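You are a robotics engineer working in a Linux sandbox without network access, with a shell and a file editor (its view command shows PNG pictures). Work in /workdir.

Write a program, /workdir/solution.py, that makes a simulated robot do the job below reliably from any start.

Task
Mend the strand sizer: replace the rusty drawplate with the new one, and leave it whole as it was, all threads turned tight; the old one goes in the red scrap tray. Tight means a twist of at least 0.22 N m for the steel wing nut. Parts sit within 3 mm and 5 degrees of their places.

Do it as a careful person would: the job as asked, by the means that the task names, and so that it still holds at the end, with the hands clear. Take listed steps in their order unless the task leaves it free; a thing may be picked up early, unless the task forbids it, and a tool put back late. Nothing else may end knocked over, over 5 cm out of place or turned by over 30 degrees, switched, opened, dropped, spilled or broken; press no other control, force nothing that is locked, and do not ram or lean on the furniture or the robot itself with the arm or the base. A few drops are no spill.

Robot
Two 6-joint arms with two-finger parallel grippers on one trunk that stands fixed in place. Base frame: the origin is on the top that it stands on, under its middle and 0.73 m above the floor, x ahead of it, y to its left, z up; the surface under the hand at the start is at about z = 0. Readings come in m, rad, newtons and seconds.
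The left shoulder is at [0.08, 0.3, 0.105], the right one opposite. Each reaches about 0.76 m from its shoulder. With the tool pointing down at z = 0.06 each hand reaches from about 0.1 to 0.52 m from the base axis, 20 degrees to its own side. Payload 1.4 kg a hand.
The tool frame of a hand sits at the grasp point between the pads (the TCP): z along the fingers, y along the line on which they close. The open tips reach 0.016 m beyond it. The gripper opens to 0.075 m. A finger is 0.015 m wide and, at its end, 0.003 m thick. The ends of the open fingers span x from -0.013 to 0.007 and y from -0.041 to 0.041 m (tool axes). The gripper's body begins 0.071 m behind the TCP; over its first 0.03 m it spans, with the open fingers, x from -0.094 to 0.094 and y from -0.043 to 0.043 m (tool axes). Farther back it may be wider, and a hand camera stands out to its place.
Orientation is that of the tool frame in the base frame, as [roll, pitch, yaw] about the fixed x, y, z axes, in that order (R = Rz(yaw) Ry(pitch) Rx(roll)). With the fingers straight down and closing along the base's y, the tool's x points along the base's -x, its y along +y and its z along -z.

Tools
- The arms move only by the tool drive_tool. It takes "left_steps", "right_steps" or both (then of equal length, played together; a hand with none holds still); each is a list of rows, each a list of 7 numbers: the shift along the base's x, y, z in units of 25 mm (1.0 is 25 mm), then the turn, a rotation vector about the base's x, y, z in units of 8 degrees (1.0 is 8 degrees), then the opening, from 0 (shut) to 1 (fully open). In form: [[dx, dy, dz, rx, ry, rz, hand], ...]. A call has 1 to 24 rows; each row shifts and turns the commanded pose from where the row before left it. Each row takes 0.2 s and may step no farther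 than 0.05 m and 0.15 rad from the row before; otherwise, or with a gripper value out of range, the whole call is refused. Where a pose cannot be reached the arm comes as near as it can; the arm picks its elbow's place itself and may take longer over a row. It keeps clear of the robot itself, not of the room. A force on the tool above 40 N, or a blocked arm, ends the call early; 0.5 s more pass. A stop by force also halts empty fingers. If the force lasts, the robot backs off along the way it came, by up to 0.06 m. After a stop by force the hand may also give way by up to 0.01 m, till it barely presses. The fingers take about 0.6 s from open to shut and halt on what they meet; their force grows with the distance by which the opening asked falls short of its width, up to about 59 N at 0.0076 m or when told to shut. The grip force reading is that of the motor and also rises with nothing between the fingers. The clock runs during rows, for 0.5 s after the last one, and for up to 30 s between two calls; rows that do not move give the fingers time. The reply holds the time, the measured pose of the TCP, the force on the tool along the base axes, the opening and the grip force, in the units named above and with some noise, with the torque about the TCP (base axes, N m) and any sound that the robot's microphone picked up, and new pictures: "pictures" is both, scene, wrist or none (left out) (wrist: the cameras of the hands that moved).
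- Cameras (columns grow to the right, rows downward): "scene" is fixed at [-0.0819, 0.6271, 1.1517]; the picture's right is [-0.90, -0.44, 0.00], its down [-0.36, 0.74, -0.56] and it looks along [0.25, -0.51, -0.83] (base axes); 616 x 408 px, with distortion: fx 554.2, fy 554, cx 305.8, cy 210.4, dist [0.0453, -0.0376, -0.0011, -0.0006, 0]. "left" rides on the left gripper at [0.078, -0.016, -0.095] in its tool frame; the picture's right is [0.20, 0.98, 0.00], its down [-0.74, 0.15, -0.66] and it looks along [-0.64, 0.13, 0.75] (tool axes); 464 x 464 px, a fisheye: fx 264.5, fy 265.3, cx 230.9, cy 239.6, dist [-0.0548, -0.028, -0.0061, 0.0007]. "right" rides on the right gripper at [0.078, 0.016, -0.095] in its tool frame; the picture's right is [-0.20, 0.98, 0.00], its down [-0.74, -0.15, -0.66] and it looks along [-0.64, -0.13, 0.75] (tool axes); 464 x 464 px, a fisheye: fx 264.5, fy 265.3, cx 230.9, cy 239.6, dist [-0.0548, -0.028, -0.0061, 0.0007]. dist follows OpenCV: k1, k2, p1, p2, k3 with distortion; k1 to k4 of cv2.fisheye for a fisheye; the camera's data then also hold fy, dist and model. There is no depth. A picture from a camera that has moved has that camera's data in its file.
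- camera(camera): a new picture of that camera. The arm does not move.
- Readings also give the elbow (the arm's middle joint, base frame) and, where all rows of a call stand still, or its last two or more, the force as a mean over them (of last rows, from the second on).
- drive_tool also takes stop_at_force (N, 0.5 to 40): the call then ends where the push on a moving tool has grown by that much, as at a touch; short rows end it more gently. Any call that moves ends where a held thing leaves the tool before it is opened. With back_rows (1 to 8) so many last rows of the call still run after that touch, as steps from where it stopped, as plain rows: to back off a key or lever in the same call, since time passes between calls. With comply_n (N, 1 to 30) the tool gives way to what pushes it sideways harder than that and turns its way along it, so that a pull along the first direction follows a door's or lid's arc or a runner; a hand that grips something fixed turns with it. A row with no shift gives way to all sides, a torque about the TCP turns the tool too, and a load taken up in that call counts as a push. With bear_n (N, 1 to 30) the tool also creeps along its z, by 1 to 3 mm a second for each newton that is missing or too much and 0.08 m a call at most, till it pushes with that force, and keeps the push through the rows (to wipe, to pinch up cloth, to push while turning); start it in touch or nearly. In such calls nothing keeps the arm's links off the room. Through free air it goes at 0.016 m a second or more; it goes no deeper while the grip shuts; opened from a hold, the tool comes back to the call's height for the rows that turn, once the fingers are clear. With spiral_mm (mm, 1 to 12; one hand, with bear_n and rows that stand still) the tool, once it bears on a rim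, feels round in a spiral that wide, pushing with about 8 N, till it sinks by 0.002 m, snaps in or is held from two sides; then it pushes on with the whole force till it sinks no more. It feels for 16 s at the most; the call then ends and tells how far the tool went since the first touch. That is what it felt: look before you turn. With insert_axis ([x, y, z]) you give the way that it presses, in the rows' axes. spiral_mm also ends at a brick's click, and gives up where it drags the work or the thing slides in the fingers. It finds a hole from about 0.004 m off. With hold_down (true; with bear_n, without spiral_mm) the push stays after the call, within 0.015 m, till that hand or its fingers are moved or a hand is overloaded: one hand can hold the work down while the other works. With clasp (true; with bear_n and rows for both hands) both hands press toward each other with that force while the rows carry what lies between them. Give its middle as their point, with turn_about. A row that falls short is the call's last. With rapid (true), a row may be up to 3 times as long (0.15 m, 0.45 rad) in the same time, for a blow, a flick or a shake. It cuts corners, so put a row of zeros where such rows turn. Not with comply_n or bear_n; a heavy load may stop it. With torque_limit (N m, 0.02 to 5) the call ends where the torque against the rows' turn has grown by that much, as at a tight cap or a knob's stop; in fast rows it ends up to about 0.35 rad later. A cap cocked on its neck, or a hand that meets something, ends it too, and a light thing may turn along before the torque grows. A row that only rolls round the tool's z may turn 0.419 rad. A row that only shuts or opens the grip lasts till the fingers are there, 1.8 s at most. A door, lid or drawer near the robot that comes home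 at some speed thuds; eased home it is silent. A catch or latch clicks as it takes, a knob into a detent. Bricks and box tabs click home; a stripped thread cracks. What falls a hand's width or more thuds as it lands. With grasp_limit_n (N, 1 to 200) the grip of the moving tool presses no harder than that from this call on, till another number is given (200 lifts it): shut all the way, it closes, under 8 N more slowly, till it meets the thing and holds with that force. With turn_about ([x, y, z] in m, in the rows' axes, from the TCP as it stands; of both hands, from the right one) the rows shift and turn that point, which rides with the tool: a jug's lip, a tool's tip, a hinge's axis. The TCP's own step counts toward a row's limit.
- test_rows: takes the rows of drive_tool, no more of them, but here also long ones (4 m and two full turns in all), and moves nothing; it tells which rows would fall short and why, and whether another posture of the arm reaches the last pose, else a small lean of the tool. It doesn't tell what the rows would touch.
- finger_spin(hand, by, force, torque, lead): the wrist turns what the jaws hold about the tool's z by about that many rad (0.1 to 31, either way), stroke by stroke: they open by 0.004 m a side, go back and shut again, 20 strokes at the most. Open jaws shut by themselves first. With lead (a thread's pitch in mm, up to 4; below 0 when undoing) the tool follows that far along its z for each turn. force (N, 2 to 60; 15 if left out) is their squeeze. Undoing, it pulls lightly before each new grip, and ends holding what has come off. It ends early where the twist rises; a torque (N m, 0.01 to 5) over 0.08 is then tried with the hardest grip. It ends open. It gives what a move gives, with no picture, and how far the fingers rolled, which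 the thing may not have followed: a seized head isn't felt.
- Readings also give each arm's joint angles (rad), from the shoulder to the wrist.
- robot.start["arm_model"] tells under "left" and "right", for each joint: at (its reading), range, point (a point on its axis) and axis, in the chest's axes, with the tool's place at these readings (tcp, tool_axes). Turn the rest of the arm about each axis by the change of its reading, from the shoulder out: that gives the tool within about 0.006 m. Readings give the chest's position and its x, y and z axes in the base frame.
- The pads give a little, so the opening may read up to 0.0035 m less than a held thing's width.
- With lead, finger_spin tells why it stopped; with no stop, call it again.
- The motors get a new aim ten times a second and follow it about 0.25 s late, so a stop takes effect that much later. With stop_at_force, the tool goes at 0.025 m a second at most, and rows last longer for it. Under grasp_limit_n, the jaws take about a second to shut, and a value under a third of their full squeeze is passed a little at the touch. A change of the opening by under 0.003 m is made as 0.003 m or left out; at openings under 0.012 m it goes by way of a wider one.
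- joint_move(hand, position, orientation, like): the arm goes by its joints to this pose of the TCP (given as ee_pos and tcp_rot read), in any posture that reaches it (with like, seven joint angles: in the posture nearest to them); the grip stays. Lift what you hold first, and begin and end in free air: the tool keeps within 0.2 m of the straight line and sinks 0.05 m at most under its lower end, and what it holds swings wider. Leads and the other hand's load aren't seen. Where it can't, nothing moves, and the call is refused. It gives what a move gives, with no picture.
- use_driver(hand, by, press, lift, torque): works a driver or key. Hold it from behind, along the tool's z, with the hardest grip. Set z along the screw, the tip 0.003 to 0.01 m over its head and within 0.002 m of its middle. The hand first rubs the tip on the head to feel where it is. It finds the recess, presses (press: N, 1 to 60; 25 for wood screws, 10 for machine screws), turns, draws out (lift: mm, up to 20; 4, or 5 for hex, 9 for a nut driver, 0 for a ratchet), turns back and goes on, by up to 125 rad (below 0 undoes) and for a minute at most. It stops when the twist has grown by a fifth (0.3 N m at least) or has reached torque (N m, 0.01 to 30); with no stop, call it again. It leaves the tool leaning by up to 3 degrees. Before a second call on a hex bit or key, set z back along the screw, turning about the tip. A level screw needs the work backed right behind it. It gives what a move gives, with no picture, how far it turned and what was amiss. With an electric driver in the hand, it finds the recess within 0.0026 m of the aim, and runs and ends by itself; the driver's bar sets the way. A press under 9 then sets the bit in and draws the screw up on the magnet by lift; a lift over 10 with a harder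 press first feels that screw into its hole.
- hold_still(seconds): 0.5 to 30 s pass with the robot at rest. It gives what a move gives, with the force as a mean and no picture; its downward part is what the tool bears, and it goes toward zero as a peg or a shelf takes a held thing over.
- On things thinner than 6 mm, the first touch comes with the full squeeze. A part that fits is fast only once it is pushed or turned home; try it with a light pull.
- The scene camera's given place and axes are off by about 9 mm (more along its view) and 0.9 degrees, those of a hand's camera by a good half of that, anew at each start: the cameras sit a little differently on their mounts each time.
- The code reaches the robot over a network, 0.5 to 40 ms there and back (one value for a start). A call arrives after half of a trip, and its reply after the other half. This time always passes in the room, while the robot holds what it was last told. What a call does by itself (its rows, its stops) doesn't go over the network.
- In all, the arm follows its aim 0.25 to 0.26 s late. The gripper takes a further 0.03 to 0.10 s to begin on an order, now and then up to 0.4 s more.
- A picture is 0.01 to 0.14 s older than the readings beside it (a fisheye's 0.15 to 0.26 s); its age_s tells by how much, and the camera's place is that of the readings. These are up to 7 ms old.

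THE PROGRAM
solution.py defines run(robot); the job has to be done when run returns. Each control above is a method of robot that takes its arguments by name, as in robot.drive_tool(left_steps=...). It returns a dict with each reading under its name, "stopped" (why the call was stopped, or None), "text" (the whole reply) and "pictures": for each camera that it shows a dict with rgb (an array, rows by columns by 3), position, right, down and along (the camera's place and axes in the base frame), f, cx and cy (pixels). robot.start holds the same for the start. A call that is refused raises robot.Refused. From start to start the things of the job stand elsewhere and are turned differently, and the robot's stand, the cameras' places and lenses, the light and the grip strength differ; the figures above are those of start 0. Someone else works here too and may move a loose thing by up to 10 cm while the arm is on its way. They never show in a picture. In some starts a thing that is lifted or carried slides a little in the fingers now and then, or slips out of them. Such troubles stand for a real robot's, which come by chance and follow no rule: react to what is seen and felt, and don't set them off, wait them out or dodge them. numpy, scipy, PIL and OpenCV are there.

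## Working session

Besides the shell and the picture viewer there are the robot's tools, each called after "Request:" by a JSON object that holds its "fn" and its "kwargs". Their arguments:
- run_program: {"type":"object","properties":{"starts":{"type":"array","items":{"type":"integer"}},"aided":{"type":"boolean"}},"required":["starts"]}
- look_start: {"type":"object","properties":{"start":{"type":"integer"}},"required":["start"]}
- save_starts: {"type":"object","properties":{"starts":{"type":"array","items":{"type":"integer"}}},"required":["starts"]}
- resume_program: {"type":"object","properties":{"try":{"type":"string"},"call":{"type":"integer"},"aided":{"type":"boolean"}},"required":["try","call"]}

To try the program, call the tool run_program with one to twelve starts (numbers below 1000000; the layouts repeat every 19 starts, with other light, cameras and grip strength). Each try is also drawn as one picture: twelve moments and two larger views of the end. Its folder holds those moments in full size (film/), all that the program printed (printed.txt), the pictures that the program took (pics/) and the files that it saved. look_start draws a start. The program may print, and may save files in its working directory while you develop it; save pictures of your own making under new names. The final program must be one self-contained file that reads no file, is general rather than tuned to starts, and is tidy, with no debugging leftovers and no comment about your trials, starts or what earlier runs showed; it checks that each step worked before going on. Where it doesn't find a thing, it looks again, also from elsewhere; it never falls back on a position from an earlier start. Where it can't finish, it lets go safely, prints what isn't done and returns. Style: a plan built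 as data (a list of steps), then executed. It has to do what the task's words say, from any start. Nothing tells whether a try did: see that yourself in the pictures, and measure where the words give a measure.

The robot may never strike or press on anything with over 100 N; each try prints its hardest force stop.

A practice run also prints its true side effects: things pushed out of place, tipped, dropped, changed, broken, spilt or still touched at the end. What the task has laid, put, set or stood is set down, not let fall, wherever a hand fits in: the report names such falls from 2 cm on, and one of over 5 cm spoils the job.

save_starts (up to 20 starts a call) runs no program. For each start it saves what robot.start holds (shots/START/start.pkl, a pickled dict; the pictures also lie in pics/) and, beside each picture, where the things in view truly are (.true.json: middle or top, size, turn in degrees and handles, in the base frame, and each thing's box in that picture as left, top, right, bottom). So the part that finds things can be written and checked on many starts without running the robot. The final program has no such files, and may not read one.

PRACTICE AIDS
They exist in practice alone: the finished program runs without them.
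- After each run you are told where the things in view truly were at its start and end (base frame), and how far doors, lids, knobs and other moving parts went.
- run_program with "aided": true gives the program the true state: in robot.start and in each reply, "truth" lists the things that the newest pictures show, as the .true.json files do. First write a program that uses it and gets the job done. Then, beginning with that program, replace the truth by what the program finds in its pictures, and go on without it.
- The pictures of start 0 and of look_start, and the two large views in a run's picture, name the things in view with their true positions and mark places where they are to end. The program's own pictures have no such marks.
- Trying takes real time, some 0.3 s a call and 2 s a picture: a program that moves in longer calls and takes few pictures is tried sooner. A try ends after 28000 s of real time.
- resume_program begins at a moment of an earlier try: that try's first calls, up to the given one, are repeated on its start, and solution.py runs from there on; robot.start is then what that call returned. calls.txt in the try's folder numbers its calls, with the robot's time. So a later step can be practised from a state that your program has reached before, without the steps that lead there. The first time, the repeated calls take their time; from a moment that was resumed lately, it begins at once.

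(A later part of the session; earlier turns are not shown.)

```bash
cd /workdir && cat src/f_bench.py
```

```text
from e_arm import *  # dev


# ---------------------------------------------------------------- what is known of the bench

def on_top(shift, turn, rise=0.3 * MM):
    """The doubt of a thing that stands on a level top."""
    return spread(np.array([shift, shift, rise]), np.array([0.2 * DEG, 0.2 * DEG, turn]))


def at_cells(cells, points):
    """The values of a map of the bench under these points."""
    index = np.round((points[..., :2] + SPAN) / CELL).astype(int).clip(0, len(cells) - 1)
    return cells[index[..., 1], index[..., 0]]


def plain_cells(view):
    """The cells that show nothing but the bench's plain top, and those that show the brighter paper of the leaflet."""
    level, tinted = cv2.GaussianBlur(view.rgb.mean(2), (0, 0), 1.0), np.linalg.norm(view.tint, axis=2)
    near = view.overhead(level * (tinted < 0.13))[np.linalg.norm(GRID, axis=2) < 0.2]
    if (near > 60).sum() < 200:
        return np.zeros((2, *GRID.shape[:2]), bool)
    level /= np.median(near[near > 60])
    ripple = cv2.morphologyEx(level, cv2.MORPH_GRADIENT, np.ones((3, 3), np.uint8))
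    masks = (tinted < 0.13) & (level > 0.6) & (level < 1.3) & (ripple < 0.14), (tinted < 0.25) & (level > 1.2)
    close = np.linalg.norm(GRID - view.pose[:3, 3], axis=2) < 2.2 * view.pose[2, 3]
    bare, paper = (view.overhead(mask.astype(np.uint8)) * close for mask in masks)
    return cv2.morphologyEx(bare, cv2.MORPH_OPEN, np.ones((9, 9), np.uint8)) > 0, paper > 0


def patches(view, mask, height):
    """The patches of a mask, laid on a level plane: the middle, the long axis (as y) and the sides of each."""
    flat = cv2.morphologyEx(view.overhead(mask, height), cv2.MORPH_CLOSE, np.ones((3, 3), np.uint8))
    for contour in cv2.findContours(flat, cv2.RETR_EXTERNAL, cv2.CHAIN_APPROX_SIMPLE)[0]:
        middle, sides, angle = cv2.minAreaRect(contour)
        yaw = wrap(angle * DEG + (sides[0] > sides[1]) * np.pi / 2, np.pi)
        yield pose([*(np.array(middle) * CELL - SPAN), 0]) @ spin(yaw), (np.sort(sides) + 1) * CELL


def match(view, shape, seen, doubt, others, wide):
    """Fit a shape near a pose in the camera's frame. On a small shape, edges are sought close by only."""
    reaches = (8, 5, 3, 2, 1.5) if np.ptp(shape.corners, axis=0).max() > 0.06 else (4, 3, 2, 1.5)
    return Fit(view, shape, seen @ search([(view, seen, others)], shape, doubt) if wide else seen, doubt, others, reaches)


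def sighting(view, shape, place, doubt, others, wide=False):
    """Fit a shape near a pose on the bench. The fit's `found` is the pose at which it is seen."""
    seen = inv(view.pose) @ place
    doubt = doubt + moved_doubt(inv(seen), view.doubt)
    fit = match(view, shape, seen, doubt, view.among(others), wide)
    fit.found = view.pose @ fit.place
    return fit


def best_of(fits, least):
    good = (fit for fit in fits if fit.match >= least and fit.firm >= least / 2 and fit.count >= 15)
    return max(good, key=lambda fit: fit.match, default=None)


def spot(view, shape, colour, height, size, others=(), least=0.6):
    """Look for a shape anywhere in a picture, starting from the patches of a colour that have about this size."""
    guesses = [(abs(np.log(sides / size)).sum(), place) for place, sides in patches(view, view.coloured(colour), height)
               if 0.45 * size[1] < sides[1] < 1.6 * size[1] + 0.02 and 0.4 * size[0] < sides[0] < 2.5 * size[0] + 0.02
               and not any(other.colour == colour and other.distance(place[:3, 3]) < 8 * MM for other in others)]
    return best_of((sighting(view, shape, place, on_top(4 * MM + 0.05 * size[1], 6 * DEG), others, wide=True)
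                    for _, place in sorted(guesses, key=lambda guess: guess[0])[:3]), least)


class Bench:
    """Where the things are, in the sizer's frame, and which cells of the bench were seen bare."""

    def __init__(self):
        self.sizer, self.robot = Thing("sizer", FRAME + STUDS), Thing("robot", ROBOT, pose())
        self.tray, self.rack = Thing("scrap tray", TRAY, looks=TRAY_HULL), Thing("plate rack", RACK)
        self.leaflet = Thing("leaflet", LEAFLET)
        parts = [nut("right wing nut", -STUD_Y), nut("left wing nut", STUD_Y), collar("right collar", -STUD_Y),
                 collar("left collar", STUD_Y), bar("clamp bar"), plate("rusty plate", OLD_PLATE),
                 plate("new plate", NEW_PLATE)]
        self.parts = {part.name: part for part in parts}
        self.new = self.parts["new plate"]
        self.new.place, self.new.mounted, self.racked = None, False, True
        self.bare = np.zeros(GRID.shape[:2], bool)

    def things(self, *but):
        things = [self.sizer, self.tray, self.rack, self.leaflet, *self.parts.values()] if self.sizer.place is not None else []
        return [thing for thing in things if thing.place is not None and thing not in but]

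    def forget(self, part):
        """From now on, a part's place is not known. Tells the one that it had."""
        place, part.place, part.mounted = part.place, None, False
        self.racked &= part is not self.new
        return place

    def landmark(self):
        """The sizer with the parts on it that cannot turn, as one shape, and all other things."""
        fixed = [part for part in self.parts.values() if part.mounted and part.pieces is not NUT]
        pieces = [piece for part in fixed for piece in placed(part.pieces, part.place)]
        return Shape(*self.sizer.pieces, *pieces), self.things(self.sizer, *fixed)

    def clearances(self, points, *but):
        """How close each point comes to the things on the bench."""
        return np.min([thing.distance(points) for thing in [self.robot, *self.things(*but)]], axis=0)

    def clearance(self, points, *but):
        return self.clearances(points, *but).min()

    def charted(self):
        """The cells of which it is known what stands there."""
        near = [thing.distance(GRID + EZ * thing.low[0, 2]) < 30 * MM for thing in self.things() if thing.place[2, 3] < 0.01]
        return np.any([cv2.dilate(self.bare.astype(np.uint8), np.ones((5, 5), np.uint8)), *near], axis=0)

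    def elbow_room(self, reserved):
        """How far each cell is from all that is not bare bench, or too close to a loose part."""
        free = self.bare & (self.robot.distance(GRID) > 15 * MM)
        for thing in self.things() + reserved:
            if thing.place[2, 3] < 0.01:
                free &= thing.distance(GRID) > (30 * MM if isinstance(thing, Part) else 5 * MM)
        return cv2.distanceTransform(free.astype(np.uint8), cv2.DIST_L2, 5) * CELL

    # ---- seeing

    @staticmethod
    def know_fingers(arm, view):
        """Learn from the fingers in a picture how the camera sits on the hand."""
        hand, doubt = arm.expect(arm.hand_at)
        fit = match(view, fingers(arm.gap), hand, doubt, [(PALM, hand)], np.trace(doubt[:3, :3]) > (2 * MM) ** 2)
        if fit.match > 0.6:
            arm.learn(arm.hand_at, fit)

    def look(self, arm):
        """Take a hand picture, and learn from it where the hand is and how it holds its load."""
        view = arm.picture()
        if arm.gap > 0.07:
            self.know_fingers(arm, view)
        view.blinds = [(fingers(arm.gap), arm.hand), (PALM, arm.hand)]
        view.pose, view.doubt = arm.expect(arm.camera_at)
        if arm.load:
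            self.feel(arm, view)
            view.blinds.append((arm.load.shape, arm.hand @ arm.held))
        if self.sizer.place is not None:
            self.locate(arm, view)
            self.bare |= plain_cells(view)[0]
        return view

    def locate(self, arm, view):
        shape, others = self.landmark()
        unsure = np.trace(view.doubt[:3, :3]) > (4 * MM) ** 2
        for wide in (True,) if unsure else (False, True):
            fit = sighting(view, shape, pose(), spread(0.5 * MM, 0.2 * DEG), others, wide)
            view.located = fit.match > 0.6 and fit.count > 80
            if view.located:
                arm.learn(lambda state: inv(arm.camera_at(state)), fit)
                view.pose, view.doubt = arm.expect(arm.camera_at)
            if view.located or len(fit.outline.points) < 100:
                return

    def feel(self, arm, view):
        """See how the load sits in the fingers: as it did, or else slid down and swung."""
        part, seen = arm.load, arm.hand @ arm.held
        others = view.among(self.things())
        for slid, (along, down, swing) in enumerate([(0.7, 0.25, 0.7), (1.5, 4, 6)]):
            doubt = spread(np.array([along, 0.4, down]) * MM, np.array([0.5, swing, 4 if part.round else 0.7]) * DEG)
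            doubt = moved_doubt(pose(turn=inv(arm.held)), doubt)
            fit = best_of((match(view, part.shape, seen @ spin(turn), doubt, others, slid) for turn in part.wobble),
                          part.likeness)
            view.felt = fit is not None and (slid or np.linalg.norm((fit.place - seen)[:3, 3]) < 1.6 * MM)
            if view.felt:
                arm.held = inv(arm.hand) @ fit.place
                return

    def find_leaflet(self, views):
        """Find the foot of the standing leaflet: a strip of paper with bare bench before it and at its ends."""
        tally = sum(paper * 1.0 - bare for bare, paper in map(plain_cells, views)).clip(-1, 1).astype(np.float32)
        best, (depth, width, _) = 1.2, self.leaflet.size / 2
        reach = np.arange(-104, 105) * CELL
        for yaw in np.arange(0, 360, 3) * DEG:
            x, y, _ = np.moveaxis(carry(spin(-yaw), np.stack(np.meshgrid(reach, reach, [0]), -1)[:, :, 0]), -1, 0)
            foot = (abs(y) < width) & (abs(x - 0.02) < 0.02)
            rim = (abs(y) < width + 0.03) & (abs(x - 0.005) < 0.035) & ~foot
            score = cv2.filter2D(tally, -1, foot / foot.sum() - rim / rim.sum(), borderType=cv2.BORDER_CONSTANT)
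            if score.max() > best:
                best = score.max()
                self.leaflet.place = pose(GRID.reshape(-1, 3)[score.argmax()]) @ spin(yaw) @ pose(EX * depth)

    def outfit(self, thing):
        """What to look for to find a thing, and what else is about: the rack and its plate count as one."""
        if self.racked and thing in (self.rack, self.new):
            return self.rack, Shape(*RACK, *placed(NEW_PLATE, RACKED)), self.things(self.rack, self.new)
        return thing, thing.looks, self.things(thing)

    def note(self, thing, fit):
        if fit:
            thing.place = upright(fit.found) if slant(fit.found) < 3 * DEG else fit.found
            if self.racked and thing is self.rack:
                self.new.place = thing.place @ RACKED
        return fit is not None

    def follow(self, view, thing):
        """Look for a thing about where it was."""
        thing, shape, others = self.outfit(thing)
        for wide in (False, True):
            doubt = thing.doubt(thing.place, *((8 * MM, 6 * DEG, 3 * MM) if wide else (2 * MM, 2 * DEG, MM)))
            fits = (sighting(view, shape, thing.place @ spin(turn), doubt, others, wide) for turn in thing.wobble)
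            if self.note(thing, best_of(fits, thing.likeness)):
                return True
        return False

    def find(self, view, thing):
        """Look for a thing anywhere in a picture."""
        thing, shape, others = self.outfit(thing)
        return self.note(thing, spot(view, shape, thing.colour, 0.6 * thing.size[2], np.sort(thing.size[:2]), others))

    def seated(self, view, part):
        """Whether a part is seen to sit in its place."""
        doubt = spread(np.array([0.5, 0.5, 2]) * MM, np.array([1.5, 1.5, 1]) * DEG)
        fit = best_of((sighting(view, part.shape, part.home, doubt, self.things(part), wide) for wide in (False, True)),
                      part.likeness)
        if fit:
            part.place = fit.found
        return fit is not None and abs(carry(fit.found, part.points) - carry(part.home, part.points)).max() < 3 * MM

    def follow_nut(self, view, part, turns=range(0, 180, 10)):
        """See how a nut stands on its stud."""
        doubt = on_top(0.3 * MM, 5 * DEG, 2 * MM)
        fit = best_of((sighting(view, part.shape, part.place @ spin(turn * DEG), doubt, self.things(part)) for turn in turns), part.likeness)
        if fit:
            part.place = pose([*part.home[:2, 3], fit.found[2, 3]], upright(fit.found))
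        return fit is not None

    # ---- looking for a part that has slipped or was moved

    def expected(self, view):
        """What each second pixel should show: the point, how far it is, and its colour (-1 for the bench)."""
        pixels = np.stack(np.meshgrid(*[np.arange(0, count, 2.0) for count in view.size]), axis=-1)
        rays, things = view.rays(pixels.reshape(-1, 2)), view.among([self.robot, *self.things()])
        depth, colour = np.hstack([cast(things, some) for some in np.array_split(rays, 12)])
        ways = rays @ view.pose[:3, :3].T
        floor = view.pose[2, 3] / np.maximum(-ways[:, 2], 1e-3)
        colour, depth = np.where(floor < depth, -1, colour), np.minimum(depth, floor)
        colour[~view.shows(pixels).ravel() | (-ways[:, 2] < 0.55)] = COLOURS.index("black")
        return [values.reshape(pixels.shape[:2] + values.shape[1:])
                for values in (view.pose[:3, 3] + ways * depth[:, None], depth, colour)]

    def oddities(self, view, part):
        """Where a picture shows something that could be this part, and no known thing: areas and points."""
        points, depth, colour = self.expected(view)

        def within(codes, margin):
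            return cv2.erode(np.isin(colour, codes).astype(np.uint8), np.ones((margin, margin), np.uint8))

        others = [COLOURS.index(name) for name in ("wood", "green", "red") if name != part.colour]
        if part.colour == "steel":
            grey = cv2.erode((np.linalg.norm(view.tint, axis=2) < 0.2).astype(np.uint8), np.ones((3, 3), np.uint8))
            edges = cv2.morphologyEx(np.log(view.smooth.mean(2) + 20), cv2.MORPH_GRADIENT, np.ones((3, 3), np.uint8))
            odd = grey[::2, ::2] * (((edges[::2, ::2] - 0.09) / 0.1).clip(0, 1) * within([-1], 5) + within(others, 3))
            odd *= (colour != -1) | at_cells(self.charted(), points)
        else:
            odd = view.coloured(part.colour)[::2, ::2] * within([-1, *others], 3)
        area = odd * (2 * depth / view.focal[0]) ** 2 * (abs(points) < 0.45).all(-1)
        points, area, found = points[area > 0], area[area > 0], []
        while len(area) and len(found) < 3:
            seeds = points[::1 + len(points) // 300]
            near = np.linalg.norm((seeds[:, None] - points)[..., :2], axis=2) < 0.6 * part.size.max()
            near = near[(near @ area).argmax()]
            middle = np.average(points[near], 0, area[near])
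            found.append((area[near].sum(), np.r_[middle[:2], np.median(points[near, 2])]))
            points, area = points[~near], area[~near]
        return [(size, at) for size, at in found if size > (8 * MM) ** 2]

    def tops(self, at, reach):
        """The heights of the level tops near a point on which something could lie."""
        around = at + np.array(box(*[(-reach, 0, reach)] * 2, [0]))
        heights = np.zeros(len(around))
        for thing in self.things(self.leaflet):
            inside = carry(inv(thing.place), around)[:, None, :2]
            under = ((inside > thing.low[:, :2]) & (inside < thing.high[:, :2])).all(2)
            under &= (thing.high - thing.low)[:, :2].min(1) > 10 * MM
            heights = np.maximum(heights, (under * (thing.high[:, 2] + thing.place[2, 3])).max(1) * (thing.place[2, 2] > 0.99))
        return np.unique(heights.round(3))

    def guesses(self, part, at):
        """The poses in which a part could lie near a point."""
        return [pose([*at[:2], height]) @ spin(yaw * DEG) @ part.laid(turn)
                for height in self.tops(at, 0.08 * part.size.max() + 2 * MM)
                for turn, period in part.rests for yaw in range(0, period, 12)]

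    def identify(self, views, part, guesses):
        """Find out from close pictures whether a part lies near one of these poses."""
        step = max(part.size.max() / 40, MM)
        others = [thing for thing in self.things(part) if thing.distance(guesses[0][:3, 3]) < part.size.max()]
        shifts, ranking = np.array(box(*[np.arange(-10, 11) * step] * 2, [0])), []
        for guess in guesses if views else ():
            places = np.tile(guess, (len(shifts), 1, 1))
            places[:, :3, 3] += shifts
            lines = [Outline(view, part.looks, inv(view.pose) @ guess, view.among(others), 150) for view in views]
            score = sum((likeness(line, inv(line.view.pose) @ places, 1.5 * step / MM)
                         for line in lines if len(line.points) > 20), np.zeros(len(places))) / len(views)
            ranking.append((score.max(), places[score.argmax()]))
        best, found = 0, None
        for score, place in sorted(ranking, key=lambda guess: -guess[0])[:6 if part.round else 4]:
            if not part.round:
                sights = [(view, inv(view.pose) @ place, view.among(others)) for view in views]
                place = place @ search(sights, part.looks, part.doubt(place, 2 * step, 5 * DEG, 3 * step, 9 * DEG), 7, 600)
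            doubt = part.doubt(place, 1.5 * MM, 5 * DEG, MM, 2 * DEG)
            fits = [sighting(view, part.looks, place, doubt, self.things(part)) for view in views]
            seen = np.mean([min(fit.match, 3 * fit.firm) for fit in fits if len(fit.outline.points) > 20] or 0)
            print('      guess', round(score, 2), np.round([(fit.match, fit.firm, fit.count) for fit in fits], 2).tolist(), (place[:3, 3] / MM).round(), np.degrees(np.arccos(place[2, 2].clip(-1, 1))).round()) if DEBUG else 0  # dev
            if seen > 0.3 + 0.25 * part.likeness and seen + score > best:
                best, found = seen + score, max(fits, key=lambda fit: fit.match * fit.count)
        self.last = best, found  # dev
        return self.note(part, found)
DEBUG = False  # dev
```

```bash
cd /workdir && sed -n 1,345p src/g_job.py
```

```text
from f_bench import *  # dev


# ---------------------------------------------------------------- moving about

REST_HEIGHT, VIEW_HEIGHT, BERTH = 0.165, 0.185, 9 * MM


def swept(tools, gap, load=None, held=None):
    """Points all over a hand and its load, at each of these tool poses."""
    points = np.vstack([hand_points(gap)] + ([carry(held, load.points)] if load else []))
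    return np.vstack([carry(tool, points) for tool in tools])


class Mover:
    """Takes the hands about the bench, one at a time, and looks for things."""

    def __init__(self, robot):
        self.robot, self.bench = robot, Bench()
        self.arms = [Arm(robot, side) for side in ("left", "right")]

    def nearest(self, at):
        return min(self.arms, key=lambda arm: arm.polar(pose(at))[1])

    def travel(self, arm, goal):
        for other in self.arms:
            if other is not arm:
                self.rest(other)
        self.go(arm, goal)

    def crowding(self, arm, tools):
        """By how much, in sum, the hand and its load come too close to the bench and its things at these poses."""
        points = swept(tools, arm.gap, arm.load, arm.held)
        return (BERTH - np.minimum(self.bench.clearances(points, arm.load), points[:, 2])).clip(0).sum()

    def route(self, arm, goal):
        """The lowest level way round the shoulder to above a pose that is not crowded, or else the least crowded."""
        start, best, least = arm.tool, None, np.inf
        ends, lowest = (arm.polar(start), arm.polar(goal)), max(start[2, 3], goal[2, 3])
        way, turn = np.linalg.norm((goal - start)[:2, 3]), np.linalg.norm((ends[1] - ends[0])[2:])
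        stations = np.linspace(*ends, 3 + 2 * int(max(way / 0.022, turn / 0.3)))
        bow = np.outer(np.sin(np.linspace(0, np.pi, len(stations))), (0, 1, 0, 0, 0))
        for outward, height in product((0, -0.08, 0.05), np.arange(lowest, max(lowest + MM, 0.196), 0.006)):
            path = [arm.at_polar(height, *station) for station in stations + outward * bow]
            if self.crowding(arm, path) < 0.9 * least:
                with suppress(Trouble):
                    path = [arm.eased(tool)[0] for tool in path]
                    if (crowding := self.crowding(arm, path)) < 0.9 * least:
                        best, least = path, crowding
            if not least:
                break
        return best, least

    def go(self, arm, goal):
        """Go up, round the shoulder and down to a pose."""
        path, arm.resting = self.route(arm, goal)[0], False
        if path is None:
            raise Trouble(f"the {arm.side} arm finds no way")
        legs = [path[:1]] if path[0][2, 3] > arm.tool[2, 3] + 4 * MM else []
        legs += [path[2::2], [goal]] if path[0][2, 3] > goal[2, 3] + 4 * MM else [[*path[2:-1:2], goal]]
        for leg in legs:
            arm.unhindered(arm.move(*leg, stride=0.028 if arm.load else 0.035))
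        arm.reckon_anew()

    def rest(self, arm):
        if not arm.resting:
            self.go(arm, arm.drawn_in(REST_HEIGHT, -10 * DEG, 0))
            arm.resting = True

    def withdraw(self):
        for arm in self.arms:
            self.rest(arm)

    def scene_view(self):
        self.withdraw()
        view = View(self.robot.camera(camera="scene")["pictures"]["scene"])
        view.pose = self.arms[0].stand @ view.read
        return view

    def sweep(self, arm):
        """Pictures from a raised hand, from the robot's middle round to the hand's own side."""
        for roll in (45, -25, -90):
            self.travel(arm, arm.drawn_in(VIEW_HEIGHT, 45 * DEG, roll * DEG))
            yield self.bench.look(arm)

    def close_views(self, at, size):
        """Pictures of something of this size at a point, from close by and from three sides."""
        arm, views = self.nearest(at), []
        azimuth, radius = arm.polar(pose(at))[:2]
        for roll in (-60, 0, 60):
            for height in np.arange(min(at[2] + 0.045 + size / 2, REST_HEIGHT), 0.2, 0.01):
                tool = arm.at_polar(height, azimuth, np.clip(radius, 0.14, 0.45), roll * DEG) @ pose(EX * -0.02)
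                if arm.strain(tool) < 0.5 and self.bench.clearance(swept(arm.eased(tool)[:1], 0.075)) > 15 * MM:
                    self.travel(arm, tool)
                    if arm.grip < 1:
                        arm.open(0.075)
                    views.append(self.bench.look(arm))
                    break
        return views

    def views(self):
        """Pictures of the whole bench, from one place after another."""
        yield self.scene_view()
        for arm in self.arms:
            yield from self.sweep(arm)

    def find(self, thing, view=None):
        """Find the tray or the rack anywhere in a picture, or else anywhere on the bench."""
        if not (view and self.bench.find(view, thing) or any(self.bench.find(view, thing) for view in self.views())):
            raise Trouble(f"the {thing.name} is nowhere to be seen")

    def find_sizer(self):
        bench = self.bench
        for view in self.views():
            fit = spot(view, bench.landmark()[0], "green", 94 * MM, bench.parts["clamp bar"].size[:2], least=0.4)
            if fit:
                eye, seen = view.pose[:3, 3], fit.found[:3, 3]
                sizer = pose(eye + (seen - eye) * eye[2] / (eye[2] - seen[2]), upright(fit.found))
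                for arm in self.arms:
                    arm.anchor(sizer, on_top(20 * MM, 2 * DEG, 2 * MM))
                bench.sizer.place, bench.robot.place = pose(), inv(sizer)
                view.pose = inv(sizer) @ view.pose
                bench.bare |= plain_cells(view)[0]
                return
        raise Trouble("the sizer is nowhere to be seen")

    def survey(self):
        """Find the sizer, the tray, the rack with the new plate, and the bench's bare places."""
        bench = self.bench
        if bench.sizer.place is None:
            for arm in self.arms:
                bench.know_fingers(arm, View(self.robot.start["pictures"][arm.side]))
            self.find_sizer()
        views = []
        for arm in self.arms:
            for view in self.sweep(arm):
                bench.find(view, bench.rack if arm.side == "right" else bench.tray)
                views.append(view)
        bench.find_leaflet(views)
        bench.robot.place = motion(np.mean([arm.state[arm.STAND] for arm in self.arms], axis=0)) @ self.arms[0].stand
        for thing in (bench.rack, bench.tray):
            if thing.place is None:
                self.find(thing)

    def tours(self, part):
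        """Sets of pictures that between them show all places where a part may have got to."""
        for arm in sorted(self.arms, key=lambda arm: arm.resting):
            yield list(self.sweep(arm))
        for at in box((0, 0.1), both(0.09), [0.11]):
            yield self.close_views(np.array(at), part.size.max())
        yield [self.scene_view()]

    def seek(self, part):
        """Find a part that has slipped or was moved. It may be in its seat, or lie anywhere and anyhow."""
        bench, size, tried = self.bench, part.size.max(), []
        for seat in [part.seat] + [bench.rack.place @ RACKED] * (part is bench.new):
            views = self.close_views(carry(seat, part.middle), size)
            if bench.identify(views, part, [seat @ spin(yaw * DEG) for yaw in range(0, 180 if part.pieces is NUT else 1, 12)]):
                return
        for views in chain([views], self.tours(part)):
            oddities = sorted((oddity for view in views for oddity in bench.oddities(view, part)), key=lambda odd: -odd[0])
            for _, at in [oddity for oddity in oddities if oddity[0] > size * part.size[2] / 8][:4]:
                if all(np.linalg.norm((at - other)[:2]) > 0.2 * size + 5 * MM for other in tried):
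                    tried.append(at)
                    close = self.close_views(at, size)
                    spots = [spot for view in close for _, spot in bench.oddities(view, part)]
                    spots = [spot for spot in spots if np.linalg.norm((spot - at)[:2]) < 0.5 * size + 0.015]
                    if spots and bench.identify(close, part, bench.guesses(part, np.median(spots, axis=0))):
                        return
        raise Trouble(f"the {part.name} is nowhere to be seen")


# ---------------------------------------------------------------- taking and placing parts

class Handler(Mover):
    """Takes parts, and sets them down on the bench or into their places."""

    def holder(self, part):
        return next((arm for arm in self.arms if arm.load is part), None)

    def choose(self, part, *places):
        """The arm and the grasp that serve best to take a part and to bring it to these places."""
        charted, floor = self.bench.charted(), part.lowest(part.place) - 0.3 * MM

        def cost(arm, grasp):
            first = part.place @ grasp.tool
            roll, points = abs(arm.polar(first)[2]), swept([first], grasp.opening)
            if first[2, 2] > -0.72 or roll > MOST_ROLL - 5 * DEG or points[:, 2].min() < floor:
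                return np.inf
            room = self.bench.clearance(points + EZ * 2 * MM, part)
            if room < 0.5 * MM:
                return np.inf
            tools = [place @ grasp.tool for place in places]
            if part.round or grasp.makeshift:
                tools = [arm.at_polar(tool[2, 3], *arm.polar(tool)[:2]) for tool in tools]
            onward = sum(4 * arm.strain(tool) + 0.3 * arm.polar(tool)[1] for tool in tools)
            return (4 * arm.strain(first) + 0.3 * arm.polar(first)[1] + (min(onward, 1.5) if grasp.makeshift else onward)
                    + grasp.makeshift + 0.01 * roll + slant(first) + 3 * abs(grasp.tool[1, 3])
                    + 20 * max(0, 12 * MM - room) + 200 * max(0, 3 * MM - room)
                    + (not part.mounted) * (1 - at_cells(charted, points[points[:, 2] < first[2, 3] + 0.11]).mean()))

        least, best = np.inf, None
        for grasp in part.grasps + ([] if part.mounted else sorted(part.makeshifts(), key=lambda grasp: grasp.makeshift)):
            for arm in self.arms if grasp.makeshift < least else ():
                value = cost(arm, grasp)
                if value < least:
                    least, best = value, (arm, grasp)
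        if best is None:
            raise Trouble(f"no hand gets at the {part.name}")
        return best

    @staticmethod
    def above(part, place, tool):
        """The shift that takes the fingertips from round a part to just clear of it and of its stud."""
        up, points = unit(EZ - tool[:3, 1] * tool[2, 1]), carry(place, part.shape.corners)
        if part.round and place[2, 3] > POST_TOP:
            points = np.vstack([points, [*place[:2, 3], STUD_TOP]])
        return up * (((points - tool[:3, 3]) @ up).max() + TIP + 10 * MM)

    def reach_for(self, arm, part, grasp):
        """Bring the open fingers round a part, steering by pictures."""
        rise = self.above(part, part.place, part.place @ grasp.tool)
        self.travel(arm, shifted(part.place @ grasp.tool, rise))
        arm.open(grasp.opening)
        self.watch(arm, part)
        arm.settle(shifted(part.place @ grasp.tool, rise), 2 * MM)
        arm.unhindered(arm.creep(shifted(part.place @ grasp.tool, unit(rise) * 2 * MM), 12 * MM, stop_at_force=25))
        self.watch(arm, part, strict=not grasp.makeshift)
        arm.settle(part.place @ grasp.tool, MM)

    def watch(self, arm, part, strict=True):
        """Take a picture, and see where exactly a loose part is."""
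        view = self.bench.look(arm)
        if not (part.mounted or self.bench.follow(view, part)) and strict:
            self.bench.forget(part)
            raise Trouble(f"the {part.name} is not where it was")

    @staticmethod
    def grip(arm, part, grasp):
        arm.open(grasp.width + 4 * MM, max(grasp.width - 9 * MM, 0), grasp_limit_n=200)
        if not max(-4.5 * MM, 0.7 * MM - grasp.width) < arm.gap - grasp.width < 2 * MM:
            raise Trouble(f"the fingers did not close on the {part.name}")

    def lift(self, arm, part, grasp, place):
        """Draw a gripped part straight up from a place till it is free, and see how it has come along."""
        arm.load, arm.grasp, arm.held = part, grasp, inv(arm.tool) @ place
        self.draw_up(arm)
        self.bench.look(arm)

    @staticmethod
    def draw_up(arm):
        part, place = arm.load, arm.tool @ arm.held
        threaded = np.linalg.norm((place - part.home)[:2, 3]) < 0.01
        rise = part.entry + 10 * MM - place[2, 3] if threaded else min(0.026, REST_HEIGHT - arm.tool[2, 3])
        if rise > 2 * MM:
            arm.unhindered(arm.creep(shifted(arm.tool, EZ * rise), 8 * MM, stop_at_force=30))

    def pick(self, part, *places):
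        """The arm that holds a part, after picking it up if none does."""
        if not self.holder(part):
            arm, grasp = self.choose(part, *places)
            self.reach_for(arm, part, grasp)
            place = self.bench.forget(part)
            self.grip(arm, part, grasp)
            self.lift(arm, part, grasp, place)
        return self.holder(part)

    def take(self, part, *places):
        """The arm that holds a part properly. One that lies awkwardly is first set up on a bare place."""
        for _ in range(3):
            arm = self.pick(part, *places)
            if not arm.grasp.makeshift:
                return arm
            self.park(arm)
        raise Trouble(f"the {part.name} does not stay upright")

    @staticmethod
    def lower(arm, tool, beyond=5 * MM):
        """Go down to a pose and a little beyond, till the load bears. Tells how far above the pose that was."""
        near, stopped = shifted(tool, EZ * 5 * MM), None
        if arm.tool[2, 3] > near[2, 3] + 3 * MM:
            stopped = arm.creep(near, 8 * MM, stop_at_force=18)
        stopped = stopped or arm.creep(shifted(tool, -EZ * beyond), 2 * MM, stop_at_force=8)
        if stopped and "force" not in stopped:
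            arm.unhindered(stopped)
        return arm.tool[2, 3] - tool[2, 3]

    def release(self, arm, place):
        """Let go of a load that comes to rest at this place, and draw the fingers clear of it."""
        part, grasp = arm.load, arm.grasp
        arm.relax()
        away = self.above(part, arm.tool @ arm.held, arm.tool)
        arm.load, part.place = None, place
        if abs(arm.tool[2, 1]) > 0.5:
            arm.open(grasp.width + 6 * MM)
        else:
            arm.open(grasp.width + 4 * MM, grasp.opening)
        clear = shifted(arm.tool, away)
        arm.unhindered(arm.move(clear, shifted(levelled(clear), EZ * 0.01), stride=0.015))

    def lay_down(self, arm, toward):
        """Let go of a plate. One that stands on its edge sinks flat, leaning on a finger all the way."""
        part = arm.load
        if arm.grasp.makeshift:
            return self.release(arm, arm.tool @ arm.held)
        arm.relax()
        start, stand = arm.tool, upright(arm.tool @ arm.held)
        way = np.sign(stand[:3, 0] @ toward)
        tips, aims, gaps = start[2, 3] - stand[2, 3] - TIP, [], []
        for lean in np.repeat(np.arange(0, 91, 6), 2) * DEG:
            reach, height = part.size[2] * np.sin(lean), np.clip(part.size[2] * np.cos(lean) - 20 * MM, 6 * MM, tips)
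            gap = 12 * MM + 63 * MM * np.sin(lean) ** 2
            shift = way * stand[:3, 0] * (reach + 2 * MM - gap / 2) * (lean > 0) + EZ * (height - tips)
            aims.append(arm.aim_for(shifted(start, shift)))
            gaps.append(gap / 0.075)
        arm.load, part.place = None, stand @ pose((way * 1.5 * MM, 0, 1.5 * MM), rot(EY * way * np.pi / 2))
        arm.unhindered(arm.drive(aims, gaps))
        arm.unhindered(arm.move(shifted(arm.tool, EZ * 0.06), stride=0.015))

    @staticmethod
    def stance(part, grasp, held):
        """How a held part can be set down: upright, or as nearly so as the hand can lean. A flat plate stays flat."""
        tool, hand = inv(held), hand_points(grasp.width + 6 * MM)
        if part.thin:
            return part.laid(rot(EY * np.sign(tool[0, 2]) * np.pi / 2)) if grasp.makeshift else pose()
        lean, axis = np.arccos(np.clip(-tool[2, 2], -1, 1)), unit(np.cross(EZ, tool[:3, 2]))
        for most in np.arange(55, -1, -5) * DEG:
            place = part.laid(rot(axis * max(lean - most, 0)))
            if (carry(place @ tool, hand)[:, 2] > 0.1 * (TIP - hand[:, 2]) - MM).all():
                break
        return place

    def parking(self, arm, part, grasp, held, reserved=()):
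        """A bare place for a part, close to where it is, with room for the hand."""
        bench, stance = self.bench, self.stance(part, grasp, held)
        room, charted = bench.elbow_room(list(reserved)), bench.charted()
        cells, lean = GRID[::4, ::4].reshape(-1, 3), slant(stance @ inv(held))
        offsets = (cells - arm.shoulder)[:, :2]
        usable = (at_cells(room, cells) > 25 * MM) & (abs(np.linalg.norm(offsets, axis=1) - 0.28) < 0.12 - 0.03 * lean)
        usable &= carry(inv(bench.robot.place), cells)[:, 0] > 0.09
        cells, azimuths, options = cells[usable], heading(offsets[usable].T), []
        way = np.linalg.norm((cells - (arm.tool if arm.load is part else part.place)[:3, 3])[:, :2], axis=1)
        for yaw in np.arange(-180, 180, 30 if part.round and lean < 0.3 else 15) * DEG:
            place = spin(yaw) @ stance
            tool = place @ inv(held)
```

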